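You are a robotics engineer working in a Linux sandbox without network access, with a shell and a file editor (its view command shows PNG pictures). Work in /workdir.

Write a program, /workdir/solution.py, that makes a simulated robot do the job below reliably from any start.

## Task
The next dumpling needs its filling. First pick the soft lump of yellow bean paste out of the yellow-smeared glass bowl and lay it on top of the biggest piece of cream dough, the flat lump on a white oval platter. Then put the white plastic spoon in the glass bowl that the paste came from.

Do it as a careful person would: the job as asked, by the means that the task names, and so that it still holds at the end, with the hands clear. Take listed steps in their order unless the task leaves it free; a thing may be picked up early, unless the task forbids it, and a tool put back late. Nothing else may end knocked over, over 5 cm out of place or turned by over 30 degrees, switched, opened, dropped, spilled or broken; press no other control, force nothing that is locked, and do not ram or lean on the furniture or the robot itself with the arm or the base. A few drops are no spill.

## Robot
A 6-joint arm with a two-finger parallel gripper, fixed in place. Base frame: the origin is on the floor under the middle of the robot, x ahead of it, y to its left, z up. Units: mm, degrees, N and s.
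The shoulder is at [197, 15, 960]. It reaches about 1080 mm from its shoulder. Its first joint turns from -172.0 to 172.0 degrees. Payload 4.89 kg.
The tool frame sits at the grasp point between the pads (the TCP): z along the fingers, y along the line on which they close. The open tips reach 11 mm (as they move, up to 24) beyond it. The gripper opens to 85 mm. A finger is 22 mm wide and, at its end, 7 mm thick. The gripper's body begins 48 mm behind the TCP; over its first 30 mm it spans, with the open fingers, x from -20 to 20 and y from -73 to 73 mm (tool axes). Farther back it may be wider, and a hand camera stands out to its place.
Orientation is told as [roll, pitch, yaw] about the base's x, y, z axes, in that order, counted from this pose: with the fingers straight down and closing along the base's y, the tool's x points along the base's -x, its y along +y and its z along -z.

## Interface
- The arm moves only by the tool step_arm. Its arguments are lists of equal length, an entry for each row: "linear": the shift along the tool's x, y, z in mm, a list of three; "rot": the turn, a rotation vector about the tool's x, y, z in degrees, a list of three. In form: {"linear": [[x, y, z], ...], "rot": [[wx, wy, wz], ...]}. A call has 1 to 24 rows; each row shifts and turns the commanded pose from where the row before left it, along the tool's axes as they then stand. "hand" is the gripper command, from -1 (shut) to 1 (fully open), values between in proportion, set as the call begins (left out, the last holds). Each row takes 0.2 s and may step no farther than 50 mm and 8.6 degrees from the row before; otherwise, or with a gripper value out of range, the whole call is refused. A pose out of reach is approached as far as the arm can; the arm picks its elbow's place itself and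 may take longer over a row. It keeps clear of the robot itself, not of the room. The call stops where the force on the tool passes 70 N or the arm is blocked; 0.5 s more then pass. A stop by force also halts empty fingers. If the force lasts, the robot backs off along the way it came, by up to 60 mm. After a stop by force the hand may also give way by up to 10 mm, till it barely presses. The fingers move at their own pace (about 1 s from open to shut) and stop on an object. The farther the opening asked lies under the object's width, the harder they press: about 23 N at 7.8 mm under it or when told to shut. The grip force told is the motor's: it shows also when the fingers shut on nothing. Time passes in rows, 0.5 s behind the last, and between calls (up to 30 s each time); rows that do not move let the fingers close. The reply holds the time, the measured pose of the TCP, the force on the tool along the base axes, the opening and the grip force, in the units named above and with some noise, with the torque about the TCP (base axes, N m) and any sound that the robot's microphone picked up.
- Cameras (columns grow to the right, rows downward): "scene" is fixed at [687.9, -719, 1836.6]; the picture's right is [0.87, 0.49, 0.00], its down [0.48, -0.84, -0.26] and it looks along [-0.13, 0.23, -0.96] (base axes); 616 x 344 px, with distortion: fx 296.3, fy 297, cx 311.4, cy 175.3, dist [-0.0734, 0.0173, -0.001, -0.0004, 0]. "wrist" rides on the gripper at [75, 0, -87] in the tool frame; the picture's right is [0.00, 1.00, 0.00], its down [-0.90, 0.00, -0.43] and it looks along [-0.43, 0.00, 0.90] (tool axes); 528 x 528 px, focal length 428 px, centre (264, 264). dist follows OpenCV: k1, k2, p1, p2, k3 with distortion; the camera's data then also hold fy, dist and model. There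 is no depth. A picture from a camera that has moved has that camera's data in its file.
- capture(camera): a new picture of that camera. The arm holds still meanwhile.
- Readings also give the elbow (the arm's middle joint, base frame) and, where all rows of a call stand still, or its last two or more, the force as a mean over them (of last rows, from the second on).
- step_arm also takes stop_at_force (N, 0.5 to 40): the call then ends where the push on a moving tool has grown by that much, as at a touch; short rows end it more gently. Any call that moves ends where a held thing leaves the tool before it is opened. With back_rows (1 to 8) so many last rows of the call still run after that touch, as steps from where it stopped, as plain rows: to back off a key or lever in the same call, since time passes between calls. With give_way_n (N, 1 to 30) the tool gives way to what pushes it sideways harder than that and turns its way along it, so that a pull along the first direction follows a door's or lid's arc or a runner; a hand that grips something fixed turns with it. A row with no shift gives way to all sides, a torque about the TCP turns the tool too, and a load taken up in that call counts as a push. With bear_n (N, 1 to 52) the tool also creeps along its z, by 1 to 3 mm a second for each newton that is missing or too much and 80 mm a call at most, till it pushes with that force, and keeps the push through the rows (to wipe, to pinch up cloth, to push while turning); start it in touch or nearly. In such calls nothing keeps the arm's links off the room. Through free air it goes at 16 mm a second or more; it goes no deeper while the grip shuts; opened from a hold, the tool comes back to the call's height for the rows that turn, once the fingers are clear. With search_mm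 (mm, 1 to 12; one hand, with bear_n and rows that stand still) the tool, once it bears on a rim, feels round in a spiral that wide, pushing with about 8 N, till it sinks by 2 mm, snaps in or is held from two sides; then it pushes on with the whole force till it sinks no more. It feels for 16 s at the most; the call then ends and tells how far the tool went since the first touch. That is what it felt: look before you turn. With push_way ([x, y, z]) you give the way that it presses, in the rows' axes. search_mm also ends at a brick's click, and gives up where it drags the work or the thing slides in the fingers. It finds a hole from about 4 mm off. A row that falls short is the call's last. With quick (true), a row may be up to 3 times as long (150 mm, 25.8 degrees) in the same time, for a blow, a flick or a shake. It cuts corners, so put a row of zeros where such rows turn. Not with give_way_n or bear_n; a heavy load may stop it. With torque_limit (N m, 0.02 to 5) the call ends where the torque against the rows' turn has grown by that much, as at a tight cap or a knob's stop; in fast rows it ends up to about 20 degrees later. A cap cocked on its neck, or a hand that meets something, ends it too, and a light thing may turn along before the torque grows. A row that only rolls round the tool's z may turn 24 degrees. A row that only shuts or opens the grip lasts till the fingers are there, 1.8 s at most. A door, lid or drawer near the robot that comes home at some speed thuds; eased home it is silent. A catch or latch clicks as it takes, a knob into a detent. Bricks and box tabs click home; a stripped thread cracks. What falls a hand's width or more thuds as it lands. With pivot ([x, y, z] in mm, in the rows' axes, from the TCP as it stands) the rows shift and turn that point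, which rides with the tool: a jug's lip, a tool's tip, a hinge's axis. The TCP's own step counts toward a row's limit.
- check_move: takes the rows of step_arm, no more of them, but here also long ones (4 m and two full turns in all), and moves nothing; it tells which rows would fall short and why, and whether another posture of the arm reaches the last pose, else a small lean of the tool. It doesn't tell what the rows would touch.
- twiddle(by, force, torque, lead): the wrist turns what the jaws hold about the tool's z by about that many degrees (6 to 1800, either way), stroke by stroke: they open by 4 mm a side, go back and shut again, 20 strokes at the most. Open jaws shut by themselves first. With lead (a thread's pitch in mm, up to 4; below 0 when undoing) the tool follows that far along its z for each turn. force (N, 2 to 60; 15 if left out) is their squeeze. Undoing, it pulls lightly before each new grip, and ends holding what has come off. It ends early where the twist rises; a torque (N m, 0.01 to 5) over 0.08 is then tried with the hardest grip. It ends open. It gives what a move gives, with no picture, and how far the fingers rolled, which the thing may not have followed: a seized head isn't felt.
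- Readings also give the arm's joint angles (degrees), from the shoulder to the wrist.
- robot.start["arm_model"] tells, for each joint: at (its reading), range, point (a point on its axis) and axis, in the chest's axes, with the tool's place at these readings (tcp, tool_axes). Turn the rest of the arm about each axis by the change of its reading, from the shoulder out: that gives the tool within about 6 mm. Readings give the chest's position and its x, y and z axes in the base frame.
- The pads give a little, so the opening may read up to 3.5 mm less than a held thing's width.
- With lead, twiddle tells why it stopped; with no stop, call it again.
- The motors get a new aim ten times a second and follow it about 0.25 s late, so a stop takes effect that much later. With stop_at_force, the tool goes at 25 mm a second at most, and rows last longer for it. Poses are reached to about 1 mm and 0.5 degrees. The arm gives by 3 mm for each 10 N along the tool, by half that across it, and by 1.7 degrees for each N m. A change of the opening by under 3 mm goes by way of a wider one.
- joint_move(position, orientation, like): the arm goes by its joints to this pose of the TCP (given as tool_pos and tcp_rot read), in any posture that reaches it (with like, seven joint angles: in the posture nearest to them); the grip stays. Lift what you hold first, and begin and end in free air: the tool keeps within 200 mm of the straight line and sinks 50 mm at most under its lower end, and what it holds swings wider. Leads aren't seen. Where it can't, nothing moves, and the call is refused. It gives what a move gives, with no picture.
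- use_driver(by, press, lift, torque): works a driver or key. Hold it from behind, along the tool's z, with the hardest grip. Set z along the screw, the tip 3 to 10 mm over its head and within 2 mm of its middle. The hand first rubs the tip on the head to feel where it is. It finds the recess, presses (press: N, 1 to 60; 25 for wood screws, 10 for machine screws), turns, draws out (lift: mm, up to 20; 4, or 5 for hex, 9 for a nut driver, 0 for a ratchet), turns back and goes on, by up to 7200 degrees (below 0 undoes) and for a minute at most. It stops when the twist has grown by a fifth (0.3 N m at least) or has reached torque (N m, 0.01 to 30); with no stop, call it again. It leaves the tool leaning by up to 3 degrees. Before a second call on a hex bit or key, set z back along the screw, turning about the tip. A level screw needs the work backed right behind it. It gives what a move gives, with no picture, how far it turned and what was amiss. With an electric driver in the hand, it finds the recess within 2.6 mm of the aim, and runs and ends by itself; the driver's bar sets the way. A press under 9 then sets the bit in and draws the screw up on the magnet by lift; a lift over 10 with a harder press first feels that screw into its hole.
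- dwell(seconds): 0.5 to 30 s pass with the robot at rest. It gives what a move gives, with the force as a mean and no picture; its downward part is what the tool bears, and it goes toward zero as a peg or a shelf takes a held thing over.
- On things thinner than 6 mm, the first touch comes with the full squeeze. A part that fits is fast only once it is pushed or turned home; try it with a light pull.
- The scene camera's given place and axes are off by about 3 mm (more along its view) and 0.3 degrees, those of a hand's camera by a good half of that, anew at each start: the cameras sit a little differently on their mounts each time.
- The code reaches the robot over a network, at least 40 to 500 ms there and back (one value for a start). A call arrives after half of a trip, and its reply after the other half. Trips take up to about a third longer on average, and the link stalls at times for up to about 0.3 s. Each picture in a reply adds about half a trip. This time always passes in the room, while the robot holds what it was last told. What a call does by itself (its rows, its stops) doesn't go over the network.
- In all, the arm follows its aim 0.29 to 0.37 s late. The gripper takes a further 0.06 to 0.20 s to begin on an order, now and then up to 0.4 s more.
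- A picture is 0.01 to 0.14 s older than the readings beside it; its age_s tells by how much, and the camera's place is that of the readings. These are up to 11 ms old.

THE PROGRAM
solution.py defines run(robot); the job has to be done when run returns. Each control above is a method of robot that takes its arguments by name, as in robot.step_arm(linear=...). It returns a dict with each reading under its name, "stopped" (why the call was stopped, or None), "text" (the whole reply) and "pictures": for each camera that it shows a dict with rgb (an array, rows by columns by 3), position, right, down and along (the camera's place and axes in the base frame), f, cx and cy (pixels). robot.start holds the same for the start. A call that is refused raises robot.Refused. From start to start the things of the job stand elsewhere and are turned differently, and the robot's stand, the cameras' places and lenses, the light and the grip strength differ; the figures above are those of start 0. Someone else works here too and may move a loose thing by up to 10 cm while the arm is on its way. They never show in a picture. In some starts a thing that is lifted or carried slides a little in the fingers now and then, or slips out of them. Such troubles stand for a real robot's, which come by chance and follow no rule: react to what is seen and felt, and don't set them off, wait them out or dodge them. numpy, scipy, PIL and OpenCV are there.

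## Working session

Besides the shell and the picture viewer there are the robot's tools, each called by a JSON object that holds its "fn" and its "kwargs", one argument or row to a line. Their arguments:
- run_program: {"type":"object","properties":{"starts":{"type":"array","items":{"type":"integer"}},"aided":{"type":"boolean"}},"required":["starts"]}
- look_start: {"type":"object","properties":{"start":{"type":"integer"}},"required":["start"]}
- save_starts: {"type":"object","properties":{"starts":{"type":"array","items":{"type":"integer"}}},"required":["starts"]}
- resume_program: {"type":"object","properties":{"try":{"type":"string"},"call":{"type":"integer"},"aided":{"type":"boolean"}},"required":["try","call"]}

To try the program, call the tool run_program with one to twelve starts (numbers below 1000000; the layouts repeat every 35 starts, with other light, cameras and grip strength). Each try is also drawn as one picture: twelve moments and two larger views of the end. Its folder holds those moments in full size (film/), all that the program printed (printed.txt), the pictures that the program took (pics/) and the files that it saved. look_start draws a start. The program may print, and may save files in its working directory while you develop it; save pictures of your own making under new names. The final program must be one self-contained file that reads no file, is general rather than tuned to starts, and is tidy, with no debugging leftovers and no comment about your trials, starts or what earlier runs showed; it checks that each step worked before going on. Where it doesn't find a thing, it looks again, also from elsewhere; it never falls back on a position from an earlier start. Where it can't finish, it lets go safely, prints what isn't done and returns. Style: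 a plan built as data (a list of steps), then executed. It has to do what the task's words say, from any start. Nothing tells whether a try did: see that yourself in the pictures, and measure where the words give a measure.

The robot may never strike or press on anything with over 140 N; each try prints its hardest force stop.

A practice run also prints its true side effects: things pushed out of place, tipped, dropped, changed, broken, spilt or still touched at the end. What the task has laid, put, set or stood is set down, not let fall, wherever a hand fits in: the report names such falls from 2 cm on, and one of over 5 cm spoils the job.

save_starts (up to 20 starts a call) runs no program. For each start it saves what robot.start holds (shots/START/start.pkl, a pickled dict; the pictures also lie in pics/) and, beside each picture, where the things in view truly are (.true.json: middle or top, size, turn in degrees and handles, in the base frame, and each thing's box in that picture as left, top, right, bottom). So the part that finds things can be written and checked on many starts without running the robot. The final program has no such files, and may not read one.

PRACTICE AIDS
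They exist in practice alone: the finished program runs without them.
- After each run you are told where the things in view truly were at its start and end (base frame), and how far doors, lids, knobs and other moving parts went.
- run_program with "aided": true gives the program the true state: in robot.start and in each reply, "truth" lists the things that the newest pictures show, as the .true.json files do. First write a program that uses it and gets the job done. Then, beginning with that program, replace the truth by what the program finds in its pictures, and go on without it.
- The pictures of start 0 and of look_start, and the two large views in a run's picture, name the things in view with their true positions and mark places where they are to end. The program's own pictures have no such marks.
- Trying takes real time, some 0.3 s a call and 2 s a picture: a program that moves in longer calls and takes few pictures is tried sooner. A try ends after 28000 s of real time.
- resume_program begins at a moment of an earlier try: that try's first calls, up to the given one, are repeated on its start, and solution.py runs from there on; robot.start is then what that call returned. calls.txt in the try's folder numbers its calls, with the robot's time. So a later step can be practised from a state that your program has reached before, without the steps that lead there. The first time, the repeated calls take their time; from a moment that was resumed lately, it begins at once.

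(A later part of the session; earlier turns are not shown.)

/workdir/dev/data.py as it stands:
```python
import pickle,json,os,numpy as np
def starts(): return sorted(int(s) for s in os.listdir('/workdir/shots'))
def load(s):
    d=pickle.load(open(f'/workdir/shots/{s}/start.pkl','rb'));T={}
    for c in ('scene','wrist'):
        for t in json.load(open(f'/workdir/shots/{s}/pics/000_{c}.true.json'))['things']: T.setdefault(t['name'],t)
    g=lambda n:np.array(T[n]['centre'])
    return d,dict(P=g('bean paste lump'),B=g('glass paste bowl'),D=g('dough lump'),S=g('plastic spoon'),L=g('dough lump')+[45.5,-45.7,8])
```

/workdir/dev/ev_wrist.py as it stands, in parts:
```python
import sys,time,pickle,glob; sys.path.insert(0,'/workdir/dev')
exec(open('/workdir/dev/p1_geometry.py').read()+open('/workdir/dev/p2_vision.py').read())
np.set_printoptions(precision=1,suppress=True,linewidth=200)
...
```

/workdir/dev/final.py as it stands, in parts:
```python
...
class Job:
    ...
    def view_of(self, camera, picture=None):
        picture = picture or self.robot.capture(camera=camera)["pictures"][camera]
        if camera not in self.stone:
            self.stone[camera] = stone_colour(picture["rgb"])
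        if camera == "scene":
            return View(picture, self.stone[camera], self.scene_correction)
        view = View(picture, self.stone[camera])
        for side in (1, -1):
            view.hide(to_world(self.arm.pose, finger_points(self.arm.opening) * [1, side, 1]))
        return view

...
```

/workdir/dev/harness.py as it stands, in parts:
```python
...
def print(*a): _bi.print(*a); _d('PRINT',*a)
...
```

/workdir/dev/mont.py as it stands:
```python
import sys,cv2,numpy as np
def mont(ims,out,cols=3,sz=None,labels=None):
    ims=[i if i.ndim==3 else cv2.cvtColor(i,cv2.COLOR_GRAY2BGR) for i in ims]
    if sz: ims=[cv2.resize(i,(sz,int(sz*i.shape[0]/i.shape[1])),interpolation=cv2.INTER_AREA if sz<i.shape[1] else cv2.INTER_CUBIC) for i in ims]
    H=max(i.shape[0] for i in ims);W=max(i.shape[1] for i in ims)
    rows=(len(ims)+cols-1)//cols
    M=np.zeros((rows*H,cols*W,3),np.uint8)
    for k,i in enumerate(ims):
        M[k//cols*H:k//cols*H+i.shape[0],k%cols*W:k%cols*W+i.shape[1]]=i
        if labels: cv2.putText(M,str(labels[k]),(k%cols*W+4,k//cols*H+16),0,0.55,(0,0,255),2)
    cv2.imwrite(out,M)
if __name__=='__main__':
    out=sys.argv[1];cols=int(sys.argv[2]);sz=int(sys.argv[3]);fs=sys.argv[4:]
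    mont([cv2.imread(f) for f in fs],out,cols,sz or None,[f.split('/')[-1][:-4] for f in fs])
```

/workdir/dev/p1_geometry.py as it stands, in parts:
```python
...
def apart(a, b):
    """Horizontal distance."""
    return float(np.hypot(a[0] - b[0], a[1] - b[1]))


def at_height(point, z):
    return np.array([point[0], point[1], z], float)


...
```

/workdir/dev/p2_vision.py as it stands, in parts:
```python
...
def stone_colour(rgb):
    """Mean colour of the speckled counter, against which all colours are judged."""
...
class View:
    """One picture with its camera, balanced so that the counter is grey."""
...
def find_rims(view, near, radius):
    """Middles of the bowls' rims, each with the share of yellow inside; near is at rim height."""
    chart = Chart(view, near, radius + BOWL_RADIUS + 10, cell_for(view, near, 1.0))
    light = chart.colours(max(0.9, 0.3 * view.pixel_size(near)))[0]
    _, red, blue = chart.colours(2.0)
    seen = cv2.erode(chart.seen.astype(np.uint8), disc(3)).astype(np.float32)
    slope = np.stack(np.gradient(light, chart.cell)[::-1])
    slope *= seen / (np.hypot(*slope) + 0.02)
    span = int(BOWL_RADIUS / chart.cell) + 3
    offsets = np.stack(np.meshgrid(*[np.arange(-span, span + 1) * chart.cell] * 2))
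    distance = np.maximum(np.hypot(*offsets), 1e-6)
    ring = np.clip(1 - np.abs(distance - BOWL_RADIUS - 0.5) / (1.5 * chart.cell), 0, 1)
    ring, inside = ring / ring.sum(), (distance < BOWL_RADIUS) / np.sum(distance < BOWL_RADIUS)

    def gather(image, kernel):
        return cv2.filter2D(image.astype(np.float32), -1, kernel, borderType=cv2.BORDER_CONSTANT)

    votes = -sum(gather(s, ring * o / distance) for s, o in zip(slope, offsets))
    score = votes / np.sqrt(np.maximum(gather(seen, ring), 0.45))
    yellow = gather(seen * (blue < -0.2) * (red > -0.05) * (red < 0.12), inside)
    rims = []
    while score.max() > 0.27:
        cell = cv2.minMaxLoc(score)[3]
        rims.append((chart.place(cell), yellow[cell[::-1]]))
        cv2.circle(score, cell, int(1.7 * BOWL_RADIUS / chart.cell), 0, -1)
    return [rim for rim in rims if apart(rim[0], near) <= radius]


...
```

```bash
cd /workdir; head -40 runs/013_start0/debug.txt | cut -c1-260; echo; head -150 runs/013_start12/debug.txt | cut -c1-260
```

```text
      TRUE bean paste lump [671.0, -560.0, 805.0] None None
      TRUE dough lump [677.0, -277.0, 810.0] None None
      TRUE plastic spoon [788.0, -298.0, 823.0] -174.0 14
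      TRUE glass paste bowl [624.0, -753.0, 832.0] -28.0 0
       spot ('bean paste', array([ 548.2, -472.6,  805.5]), 750, '->', (array([ 666.1, -560. ,  805.5]),))
1 t=4.6 survey/look/move/send 14 {} [679.1, -518.7, 1024.0] [-0.2, 4.9, -42.7] w 85.2 0.0 F [0.2, 0.1, 0.3]  
2 PIC 0 wrist survey/look/view_of
3 t=7.0 survey/look/move/send 5 {} [624.7, -578.1, 1024.5] [-0.2, 4.9, -42.6] w 85.2 0.1 F [-0.5, 0.4, 0.0]  
4 PIC 1 wrist survey/look/view_of
       counter_height 799.0
       spot ('bean paste', array([ 666.1, -560. ,  804.5]), 750, '->', (array([ 666. , -559.9,  804.5]),))
       spot ('big piece of dough', array([ 548.1, -472.3,  811. ]), 750, '->', (array([ 679.8, -278.5,  811. ]),))
       fit_spoon (1, (array([ 787.2, -296.4,  819.7]), 12.1, 1.0), 0.79)
       spot ('spoon', array([ 679.8, -278.5,  819. ]), 260, '->', (array([ 787.2, -296.4,  819.7]), 12.1, 1.0))
       find_rims [(array([ 619.7, -753.3]), 0.154), (array([ 917.3, -580.2]), 0.0), (array([1018.3, -210.5]), 0.0), (array([ 756.8, -407. ]), 0.0), (array([ 291.5, -789.3]), 0.0), (array([ 307.7, -122.1]), 0.0), (array([ 156.3, -356.5]), 0.0)]
       spot ('paste bowl', array([ 679.8, -278.5,  863. ]), 750, '->', (array([ 619.7, -753.3,  863. ]),))
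       find_rims [(array([ 621., -753.]), 0.154), (array([ 917.4, -579.9]), -0.0), (array([ 757.6, -406.7]), -0.0), (array([ 288. , -791.3]), 0.0)]
5 t=15.2 pick_paste/locate/look/move/send 4 {} [658.6, -553.9, 999.2] [-0.2, 4.9, -42.6] w 85.2 0.0 F [0.2, -0.2, -0.1]  
6 PIC 2 wrist pick_paste/locate/look/view_of
       spot ('bean paste', array([ 666. , -559.9,  804.5]), 120, '->', (array([ 669.5, -559.5,  804.5]),))
7 t=17.6 pick_paste/look/move/send 4 {} [613.9, -605.9, 999.9] [-0.2, 4.9, -42.7] w 85.2 0.0 F [-1.1, -0.4, 0.0]  
8 PIC 3 wrist pick_paste/look/view_of
       find_lump (array([ 669.5, -559.5,  804.5]), 25, '->', (array([ 669.4, -559.5,  804.5]),), array([21.9, 36.1]))
       crossing (array([ 669.6, -559.6,  804.1]), 0.13043427191578075)
9 PIC 4 scene pick_paste/view_of
       find_lump (array([ 669.6, -559.6,  804.1]), 20, '->', (array([ 666.7, -559.8,  804.1]),), array([21.2, 26.2]))
10 PIC 5 scene pick_paste/view_of
       find_rims [(array([ 622.5, -752.2]), 0.158), (array([ 920.8, -579.1]), 0.0), (array([ 602.7, -539.6]), 0.031), (array([ 289.5, -534.6]), 0.0), (array([  378.5, -1192.3]), -0.0), (array([1019.7, -209.9]), -0.0), (array([ 760.9, -406. ]), 0.0), (array([ 2
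       spot ('paste bowl', array([ 619.7, -753.3,  863. ]), 750, '->', (array([ 622.5, -752.2,  863. ]),))
       find_rims [(array([ 623. , -752.7]), 0.158), (array([ 921. , -579.5]), 0.0), (array([ 603. , -539.6]), 0.031), (array([ 289.9, -534.6]), -0.0), (array([ 761.2, -406.4]), -0.0), (array([ 291.6, -791. ]), -0.0)]
PRINT pick paste: there is no way to get the hand there
11 t=26.2 pick_paste/locate/look/move/send 4 {} [662.8, -553.2, 1001.2] [-0.2, 4.9, -42.6] w 85.2 0.1 F [-0.3, 1.6, 0.0]  
12 PIC 6 wrist pick_paste/locate/look/view_of
       spot ('bean paste', array([ 669.6, -559.6,  804.1]), 120, '->', (array([ 669.8, -559.6,  804.1]),))
13 t=28.5 pick_paste/look/move/send 4 {} [617.2, -604.8, 1001.8] [-0.2, 4.9, -42.6] w 85.2 0.0 F [0.0, -0.3, 0.3]  
14 PIC 7 wrist pick_paste/look/view_of
       find_lump (array([ 669.8, -559.6,  804.1]), 25, '->', (array([ 669.6, -559.6,  804.1]),), array([21.9, 36.1]))
       crossing (array([ 669.8, -559.6,  803.6]), 0.15591659346591427)
15 PIC 8 scene pick_paste/view_of
       find_lump (array([ 669.8, -559.6,  803.6]), 20, '->', (array([ 671.3, -560.6,  803.6]),), array([23.2, 19. ]))

      TRUE bean paste lump [706.0, -595.0, 805.0] None None
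      TRUE dough lump [712.0, -313.0, 810.0] None None
      TRUE plastic spoon [824.0, -334.0, 823.0] -174.0 14
      TRUE glass paste bowl [619.0, -658.0, 832.0] -3.0 0
       spot ('bean paste', array([ 613.8, -414.4,  805.5]), 750, '->', (array([ 709.9, -596.3,  805.5]),))
1 t=4.8 survey/look/move/send 14 {} [707.6, -538.8, 1025.1] [0.2, -0.9, -42.5] w 84.9 0.1 F [-0.8, -0.2, -0.5]  
2 PIC 0 wrist survey/look/view_of
3 t=7.3 survey/look/move/send 5 {} [653.3, -597.8, 1023.7] [0.2, -0.9, -42.5] w 84.9 0.1 F [0.3, -0.2, 0.3]  
4 PIC 1 wrist survey/look/view_of
       counter_height 803.5
       spot ('bean paste', array([ 709.9, -596.3,  809. ]), 750, '->', (array([ 709.8, -596.2,  809. ]),))
       spot ('big piece of dough', array([ 614. , -414.6,  815.5]), 750, '->', (array([ 715.7, -315.5,  815.5]),))
       fit_spoon (1, (array([ 827.8, -334.5,  820. ]), 8.5, -4.1), 0.9)
       spot ('spoon', array([ 715.7, -315.5,  823.5]), 260, '->', (array([ 827.8, -334.5,  820. ]), 8.5, -4.1))
       find_rims [(array([ 625. , -656.6]), 0.161), (array([ 960.2, -614.2]), 0.0), (array([1056.3, -242.2]), 0.0), (array([ 797.5, -433.1]), -0.0), (array([ 458.1, -387.9]), 0.0)]
       spot ('paste bowl', array([ 715.7, -315.5,  867.5]), 750, '->', (array([ 625. , -656.6,  867.5]),))
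       find_rims [(array([ 624.5, -657.8]), 0.161), (array([ 959.4, -614.5]), -0.0), (array([ 797.5, -433.1]), -0.0), (array([ 458.4, -388.4]), 0.0)]
5 t=17.7 pick_paste/locate/look/move/send 4 {} [688.3, -576.0, 1004.7] [0.2, -0.9, -42.5] w 84.9 0.1 F [-0.7, -0.2, -0.3]  
6 PIC 2 wrist pick_paste/locate/look/view_of
       spot ('bean paste', array([ 709.8, -596.2,  809. ]), 120, '->', (array([ 704. , -594.4,  809. ]),))
7 t=19.9 pick_paste/look/move/send 4 {} [633.9, -627.6, 1003.8] [0.2, -0.9, -42.5] w 84.9 0.1 F [0.4, 0.6, -0.1]  
8 PIC 3 wrist pick_paste/look/view_of
       find_lump (array([ 704. , -594.4,  809. ]), 25, '->', (array([ 704.6, -593.3,  809. ]),), array([18.6, 35.8]))
       crossing (array([ 702.8, -593.2,  813.4]), 0.3490685657909595)
9 PIC 4 scene pick_paste/view_of
       find_lump (array([ 702.8, -593.2,  813.4]), 20, '->', (array([ 710.2, -595.5,  813.4]),), array([21.1, 29.6]))
10 PIC 5 scene pick_paste/view_of
       find_rims [(array([ 952.4, -611.9]), 0.0), (array([1049.5, -239.1]), -0.0), (array([ 106.9, -299.6]), -0.0), (array([ 789.2, -430.4]), 0.0), (array([ 451.6, -386.8]), -0.0)]
       spot ('paste bowl', array([ 625. , -656.6,  867.5]), 750, '->', None)
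       find_rims [(array([ 952.4, -611.5]), 0.0), (array([ 790.5, -430.1]), 0.0), (array([ 451.3, -386.8]), -0.0)]
       choose (np.float64(47.6), (array([ 705.8, -590.2,  833.8]), 405.0, -20.0), np.float64(47.4), np.float64(30.58943935413015), 'room', np.float64(inf), 'counter', np.float64(803.5))
11 t=27.0 pick_paste/approach/set_opening 1 {'hand': 0.12} [634.1, -627.5, 1003.8] [0.2, -0.9, -42.5] w 47.4 0.0 F [0.9, 0.5, -0.1]  
12 t=29.1 pick_paste/approach/move/send 15 {} [675.1, -597.3, 977.9] [-0.4, 7.7, -5.4] w 47.4 0.1 F [1.3, -0.9, 0.1]  
PRINT pick paste: the arm fell short of its aim
13 t=31.6 pick_paste/locate/look/move/send 8 {} [680.6, -571.4, 1008.2] [0.1, -1.0, -42.9] w 47.4 0.1 F [0.6, 0.1, -0.1]  
14 PIC 6 wrist pick_paste/locate/look/view_of
       spot ('bean paste', array([ 702.8, -593.2,  813.4]), 120, '->', (array([ 702.6, -593.5,  813.4]),))
15 t=33.9 pick_paste/look/move/send 4 {} [634.1, -624.7, 1010.0] [0.1, -1.0, -42.9] w 47.4 0.1 F [-0.8, -0.3, 0.8]  
16 PIC 7 wrist pick_paste/look/view_of
       find_lump (array([ 702.6, -593.5,  813.4]), 25, '->', (array([ 702.6, -593. ,  813.4]),), array([18.7, 35.7]))
       crossing (array([ 702., -593.,  815.]), 0.2536062095140063)
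17 PIC 8 scene pick_paste/view_of
       find_lump (array([ 702., -593.,  815.]), 20, '->', (array([ 702. , -592.9,  815. ]),), array([21.7, 30.3]))
18 PIC 9 scene pick_paste/view_of
       find_rims [(array([ 952.4, -611.9]), 0.0), (array([1049.5, -239.1]), -0.0), (array([ 102.7, -294. ]), 0.0), (array([ 789.2, -430.5]), -0.0), (array([ 451.6, -385.4]), -0.0)]
       spot ('paste bowl', array([ 625. , -656.6,  867.5]), 750, '->', None)
       find_rims [(array([ 953. , -611.4]), -0.0), (array([ 789.7, -429.9]), -0.0), (array([ 450.6, -385.3]), -0.0)]
       choose (np.float64(47.6), (array([ 705. , -589.9,  835.4]), 405.0, -20.0), np.float64(46.7), np.float64(29.99546965793335), 'room', np.float64(inf), 'counter', np.float64(803.5))
19 t=42.2 pick_paste/approach/set_opening 1 {'hand': 0.1} [634.0, -624.7, 1010.4] [0.1, -1.0, -42.9] w 47.4 0.0 F [0.4, 0.7, -0.3]  
20 t=44.3 pick_paste/approach/move/send 15 {} [673.0, -596.9, 983.7] [-0.3, 7.5, -5.9] w 47.4 0.1 F [0.4, 0.5, 0.1]  
PRINT pick paste: the arm fell short of its aim
21 t=46.7 pick_paste/locate/look/move/send 8 {} [679.6, -570.7, 1008.6] [0.2, -0.9, -42.7] w 47.4 0.1 F [-0.3, -0.1, 0.9]  
22 PIC 10 wrist pick_paste/locate/look/view_of
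       spot ('bean paste', array([ 702., -593.,  815.]), 120, '->', (array([ 702.5, -592.7,  815. ]),))
23 t=48.9 pick_paste/look/move/send 4 {} [632.4, -619.3, 1006.4] [0.2, -0.9, -42.6] w 47.4 0.0 F [-0.5, 0.2, 0.5]  
24 PIC 11 wrist pick_paste/look/view_of
       find_lump (array([ 702.5, -592.7,  815. ]), 25, '->', (array([ 701.9, -593. ,  815. ]),), array([19.3, 35.4]))
       crossing (array([ 703.2, -593.3,  812.4]), 0.20091641556847425)
25 PIC 12 scene pick_paste/view_of
       find_lump (array([ 703.2, -593.3,  812.4]), 20, '->', (array([ 702.2, -593.4,  812.4]),), array([23.1, 27. ]))
26 PIC 13 scene pick_paste/view_of
       find_rims [(array([ 952.5, -611.9]), -0.0), (array([1051. , -239.1]), 0.0), (array([ 790.7, -430.4]), 0.0), (array([294. , -29.4]), -0.0), (array([ 610.6, -718.8]), -0.0), (array([  92.8, -284.1]), 0.0)]
       spot ('paste bowl', array([ 625. , -656.6,  867.5]), 750, '->', None)
       find_rims [(array([ 952.8, -611.7]), -0.0), (array([ 790.9, -430.2]), 0.0), (array([ 609.5, -719.1]), -0.0)]
       choose (np.float64(0.1), (array([ 703.2, -593.3,  831.2]), 315.0, 0.0), np.float64(31.9), np.float64(17.522106037802683), 'room', np.float64(inf), 'counter', np.float64(803.5))
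27 t=55.3 pick_paste/approach/set_opening 1 {'hand': -0.25} [632.3, -619.3, 1006.4] [0.2, -0.9, -42.6] w 32.3 0.0 F [-0.5, -0.6, 0.9]  
28 t=57.1 pick_paste/approach/move/send 5 {} [703.2, -594.6, 947.9] [-0.1, -0.2, -44.8] w 32.3 0.0 F [0.9, -0.6, 0.2]  
29 t=60.8 pick_paste/approach/feel/send 14 {'stop_at_force': 4.0} [705.1, -596.4, 892.4] [-0.1, -0.2, -44.8] w 32.3 0.0 F [-0.7, -0.6, -0.1]  
30 PIC 14 wrist pick_paste/view_of
       find_lump (array([ 703.2, -593.3,  812.4]), 10, '->', (array([ 703. , -593.4,  812.4]),), array([20.6, 35.6]))
31 t=62.8 pick_paste/feel/send 12 {'stop_at_force': 3.0} [706.0, -596.1, 886.1] [-0.2, -0.2, -44.8] w 32.3 0.1 F [0.2, 0.1, 2.1] stopped in row 4: the force on the tool changed by as much as was asked; the commanded pose now lies on the row's line, as far alon
PRINT pick paste: the fingertips did not come down beside the paste
32 t=64.8 pick_paste/rise/move/send 6 {} [705.3, -596.2, 947.9] [-0.1, -0.2, -44.8] w 32.3 0.0 F [-0.6, 0.6, 0.3]  
33 t=66.5 pick_paste/locate/look/move/send 4 {} [681.9, -572.1, 1007.0] [0.1, -1.0, -42.7] w 32.3 0.1 F [1.2, -0.5, -0.3]  
34 PIC 15 wrist pick_paste/locate/look/view_of
       spot ('bean paste', array([ 703.2, -593.3,  812.4]), 120, '->', (array([ 703.3, -593.4,  812.4]),))
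35 t=68.7 pick_paste/look/move/send 4 {} [631.1, -624.4, 1006.5] [0.1, -1.0, -42.7] w 32.3 0.0 F [-0.1, -0.3, -0.5]  
36 PIC 16 wrist pick_paste/look/view_of
       find_lump (array([ 703.3, -593.4,  812.4]), 25, '->', (array([ 703.2, -593. ,  812.4]),), array([18.7, 36. ]))
       crossing (array([ 702.8, -593. ,  813.6]), 0.38803136284738443)
37 PIC 17 scene pick_paste/view_of
       find_lump (array([ 702.8, -593. ,  813.6]), 20, '->', (array([ 703.2, -593. ,  813.6]),), array([21.7, 29.6]))
38 PIC 18 scene pick_paste/view_of
       find_rims [(array([ 952.5, -611.9]), 0.0), (array([1049.5, -239.1]), -0.0), (array([ 790.7, -430.4]), -0.0), (array([ 312.3, -690.7]), -0.0), (array([ 101.3, -289.7]), 0.0), (array([288.4, -30.9]), 0.0)]
       spot ('paste bowl', array([ 625. , -656.6,  867.5]), 750, '->', None)
       find_rims [(array([ 952.4, -611.4]), -0.0), (array([ 790.5, -430. ]), -0.0), (array([ 313.2, -690.9]), -0.0)]
       choose (np.float64(15.2), (array([ 700.5, -590.4,  834.4]), 312.0, 15.0), np.float64(31.9), np.float64(17.57580753052563), 'room', np.float64(inf), 'counter', np.float64(803.5))
39 t=74.9 pick_paste/approach/set_opening 1 {'hand': -0.25} [631.2, -624.3, 1006.6] [0.1, -1.0, -42.7] w 32.3 0.1 F [-0.3, -0.8, 0.2]  
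40 t=76.8 pick_paste/approach/move/send 5 {} [679.5, -568.0, 947.8] [0.0, -14.6, -48.1] w 32.3 0.0 F [0.2, 0.6, 0.1]  
41 t=80.5 pick_paste/approach/feel/send 14 {'stop_at_force': 4.0} [688.8, -578.4, 892.1] [0.0, -14.6, -48.1] w 32.3 0.0 F [-0.1, -0.4, 0.5]  
42 PIC 19 wrist pick_paste/view_of
       find_lump (array([ 702.8, -593. ,  813.6]), 10, '->', (array([ 700.8, -590.5,  813.6]),), array([19.8, 36.3]))
43 t=82.4 pick_paste/feel/send 11 {'stop_at_force': 3.0} [689.4, -578.6, 885.7] [0.0, -14.6, -48.1] w 32.3 0.1 F [0.7, 1.0, 0.2] stopped in row 4: the force on the tool changed by as much as was asked; the commanded pose now lies on the row's line, as far alon
PRINT pick paste: the fingertips did not come down beside the paste
44 t=84.5 pick_paste/rise/move/send 6 {} [677.6, -566.6, 948.7] [0.0, -14.8, -48.1] w 32.3 0.0 F [-0.4, -0.2, -1.5]  
45 t=86.3 pick_paste/locate/look/move/send 5 {} [679.4, -574.2, 1008.2] [0.1, -1.3, -42.7] w 32.3 0.0 F [-0.1, 1.0, 0.3]  
46 PIC 20 wrist pick_paste/locate/look/view_of
       spot ('bean paste', array([ 702.8, -593. ,  813.6]), 120, '->', (array([ 702.5, -593.4,  813.6]),))
47 t=88.5 pick_paste/look/move/send 4 {} [631.6, -627.3, 1006.8] [0.1, -1.3, -42.7] w 32.3 0.0 F [0.7, -1.2, 0.1]  
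48 PIC 21 wrist pick_paste/look/view_of
       find_lump (array([ 702.5, -593.4,  813.6]), 25, '->', (array([ 702.3, -593.3,  813.6]),), array([19.6, 35.7]))
       crossing (array([ 702.6, -593.4,  813.2]), 0.171046277115303)
49 PIC 22 scene pick_paste/view_of
       find_lump (array([ 702.6, -593.4,  813.2]), 20, '->', (array([ 702.9, -593.2,  813.2]),), array([20.9, 29.8]))
50 PIC 23 scene pick_paste/view_of
       find_rims [(array([ 952.4, -612. ]), 0.0), (array([1049.5, -239.1]), -0.0), (array([ 790.6, -430.5]), -0.0), (array([ 310.9, -692.1]), -0.0), (array([ 451.6, -385.5]), 0.0), (array([  99.9, -294. ]), -0.0)]
       spot ('paste bowl', array([ 625. , -656.6,  867.5]), 750, '->', None)
       find_rims [(array([ 952.2, -611.8]), -0.0), (array([ 790.3, -430.4]), -0.0), (array([ 310.2, -691.3]), 0.0), (array([ 451.2, -385.7]), -0.0)]
       choose (np.float64(27.6), (array([ 702.6, -593.4,  831.2]), 405.0, 0.0), np.float64(46.4), np.float64(29.698484809834948), 'room', np.float64(inf), 'counter', np.float64(803.5))
51 t=94.4 pick_paste/approach/set_opening 1 {'hand': 0.09} [631.7, -627.2, 1006.8] [0.1, -1.3, -42.7] w 46.1 0.0 F [-0.1, -0.1, -0.2]  
52 t=98.3 pick_paste/approach/move/send 15 {} [704.3, -595.4, 944.5] [-0.1, -0.3, 45.0] w 46.1 0.1 F [0.1, -0.4, -0.2]  
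53 t=101.8 pick_paste/approach/feel/send 13 {'stop_at_force': 4.0} [704.9, -594.3, 892.3] [-0.1, -0.2, 45.0] w 46.1 0.1 F [0.3, 0.1, 0.5]  
54 PIC 24 wrist pick_paste/view_of
       find_lump (array([ 702.6, -593.4,  813.2]), 10, '->', (array([ 708.9, -595.6,  813.2]),), array([11.2, 32.6]))
55 t=105.5 pick_paste/feel/send 12 {'stop_at_force': 3.0} [710.9, -597.9, 847.0] [-0.1, -0.2, 45.0] w 46.1 0.0 F [-0.2, 0.3, -0.1]  
56 t=106.9 pick_paste/lower/feel/send 3 {'stop_at_force': 3.5} [710.8, -597.9, 843.7] [-0.1, -0.2, 45.0] w 46.1 0.1 F [-0.3, -0.9, 0.2]  
57 t=110.5 pick_paste/lower/feel/send 15 {'stop_at_force': 2.5} [709.7, -595.8, 821.7] [-0.1, -0.2, 45.0] w 46.1 0.2 F [0.3, 0.1, -0.2] stopped in row 14: the force on the tool changed by as much as was asked; the commanded pose now lies on the row's line, as 
       lower -9.54952429371167
58 t=112.0 pick_paste/move/send 3 {} [708.7, -596.4, 824.5] [-0.1, -0.3, 45.0] w 46.1 0.1 F [-0.1, -0.2, -0.1]  
59 t=113.3 pick_paste/close_softly/set_opening 1 {'hand': -0.07} [708.7, -596.4, 824.4] [-0.1, -0.2, 45.0] w 39.1 0.1 F [0.4, -0.5, -0.3]  
60 t=115.0 pick_paste/close_softly/set_opening 1 {'hand': -0.15} [708.7, -596.4, 824.4] [-0.1, -0.2, 45.0] w 36.5 0.0 F [-0.3, 1.1, 0.5]  
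61 t=116.7 pick_paste/close_softly/set_opening 1 {'hand': -0.22} [708.7, -596.4, 824.4] [-0.1, -0.2, 45.0] w 33.3 0.5 F [0.4, 0.1, 0.8]  
62 t=117.9 pick_paste/close_softly/set_opening 1 {'hand': -0.3} [708.7, -596.4, 824.5] [-0.1, -0.2, 45.0] w 27.3 0.3 F [-0.5, -0.4, 0.8]  
63 t=121.0 pick_paste/rise/move/send 11 {} [708.0, -597.2, 904.5] [-0.1, -0.3, 45.0] w 27.3 0.7 F [0.0, 0.2, -0.4]  
64 PIC 25 wrist pick_paste/check_paste_held/view_of
      TRUE bean paste lump [708.0, -597.0, 884.0] None None
       find_lump (array([ 708.2, -596.4,  885.6]), 16, '->', (array([ 708.1, -597. ,  885.6]),), array([26.5, 23.7]))
65 PIC 26 wrist lay_paste/check_paste_held/view_of
       find_lump (array([ 708.1, -597. ,  885.6]), 16, '->', (array([ 708.1, -597.1,  885.6]),), array([26.5, 23.3]))
66 t=125.3 lay_paste/locate/look/move/send 13 {} [736.9, -326.1, 886.4] [0.0, 5.2, -25.7] w 27.3 0.3 F [-0.4, 0.7, 0.8]  
67 PIC 27 wrist lay_paste/locate/look/view_of
      TRUE bean paste lump [735.0, -325.0, 866.0] None None
       spot ('big piece of dough', array([ 715.7, -315.5,  815.5]), 120, '->', (array([ 708.2, -313.8,  815.5]),))
68 PIC 28 wrist lay_paste/check_paste_held/view_of
       find_lump (array([ 735.4, -325.4,  867.5]), 16, '->', (array([ 735. , -325.3,  867.5]),), array([23.7, 24.4]))
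       choose (0.0, (array([ 708.4, -313.9,  846. ]), -25.7, 0.2), 36.3, None, 'room', np.float64(inf), 'counter', np.float64(803.5))
69 t=128.1 lay_paste/move/send 5 {} [707.5, -313.2, 886.1] [0.0, -0.4, -25.7] w 27.3 0.7 F [-0.1, 0.1, -0.2]  
70 t=130.6 lay_paste/lower/feel/send 8 {'stop_at_force': 2.5} [708.6, -313.6, 858.2] [0.0, -0.3, -25.7] w 27.3 0.3 F [0.1, -0.2, 0.7]  
71 t=133.3 lay_paste/lower/feel/send 9 {'stop_at_force': 1.5} [708.3, -313.9, 845.5] [0.0, -0.3, -25.7] w 27.3 0.1 F [-0.4, -0.2, -0.3]  
       lower None
72 t=134.6 lay_paste/release/set_opening 1 {'hand': -0.15} [708.3, -313.9, 845.6] [0.0, -0.3, -25.7] w 36.5 0.0 F [-0.6, -1.1, 0.5]  
73 t=137.2 lay_paste/release/rise/move/send 9 {} [706.7, -313.9, 945.3] [0.0, -0.3, -25.7] w 36.5 0.0 F [1.6, -1.0, 0.2]  
74 t=138.9 check_paste/locate/look/move/send 4 {} [700.4, -306.9, 1019.4] [0.2, 4.7, -25.7] w 36.5 0.1 F [-0.5, 0.0, -0.1]  
75 PIC 29 wrist check_paste/locate/look/view_of
      TRUE bean paste lump [708.0, -314.0, 821.0] None None
       spot ('bean paste', array([ 708.2, -313.8,  826. ]), 120, '->', (array([ 706.4, -313.8,  826. ]),))
       spot ('big piece of dough', array([ 708.2, -313.8,  815.5]), 120, '->', (array([ 708.6, -313.5,  815.5]),))
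76 t=140.7 pick_spoon/set_opening 1 {'hand': -0.34} [700.5, -306.9, 1019.3] [0.2, 4.7, -25.7] w 28.6 0.1 F [0.2, -0.1, -0.2]  
77 t=142.8 pick_spoon/locate/look/move/send 6 {} [816.5, -332.1, 1017.9] [0.0, 5.4, -23.9] w 28.6 0.0 F [-0.5, 0.3, -0.1]  
78 PIC 30 wrist pick_spoon/locate/look/view_of
```

```bash
cd /workdir; cat > dev/pics.py <<'EOF'
import sys,pickle
sys.path.insert(0,'/workdir/dev')
from mont import mont
# pics.py cols size run:idx,idx run:tag ...
ims=[];lab=[]
for a in sys.argv[3:]:
    r,sel=a.split(':'); sel=sel.split(',')
    for k,l in enumerate(pickle.load(open(f'/workdir/runs/{r}/log.pkl','rb'))):
        if str(k) in sel or l['tag'] in sel or sel==['all']: ims.append(l['pic']['rgb'][:,:,::-1].copy());lab.append(r.split('start')[-1]+' '+str(k)+' '+l['tag'])
mont(ims,'/tmp/a.png',int(sys.argv[1]),int(sys.argv[2]),lab)
EOF
python3 dev/pics.py 4 380 013_start12:2,3,5,14,24,25,27,29
cat > /tmp/t3.py <<'EOF'
import sys,time; sys.path.insert(0,'/workdir/dev')
src=open('/workdir/dev/p1_geometry.py').read()+open('/workdir/dev/p2_vision.py').read().replace("yellow[cell[::-1]]))","yellow[cell[::-1]],score.max()))")
exec(src)
from data import starts,load
np.set_printoptions(precision=2,suppress=True,linewidth=200)
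A={'paste':[],'oil':[],'false':[]}
for s in starts()[::2]:
    d,T=load(s);p=d['pictures']['scene'];v=View(p,stone_colour(p['rgb']))
    for at,y,sc in find_rims(v,at_height(T['P'],864),450):
        k='paste' if apart(at,T['B'])<20 else 'oil' if apart(at,T['P']+[250,-19,0])<20 else 'false'
        A[k].append((sc,y))
for k,a in A.items(): print(k,len(a),np.percentile(a,[0,5,50,95,100],axis=0).T)
EOF
python3 /tmp/t3.py
```

```text
paste 58 [[0.57 0.58 0.66 0.71 0.72]
 [0.08 0.09 0.16 0.21 0.25]]
oil 51 [[ 0.3   0.34  0.55  0.63  0.64]
 [-0.   -0.    0.    0.    0.  ]]
false 127 [[ 0.27  0.27  0.3   0.32  0.34]
 [-0.   -0.   -0.    0.    0.  ]]
```

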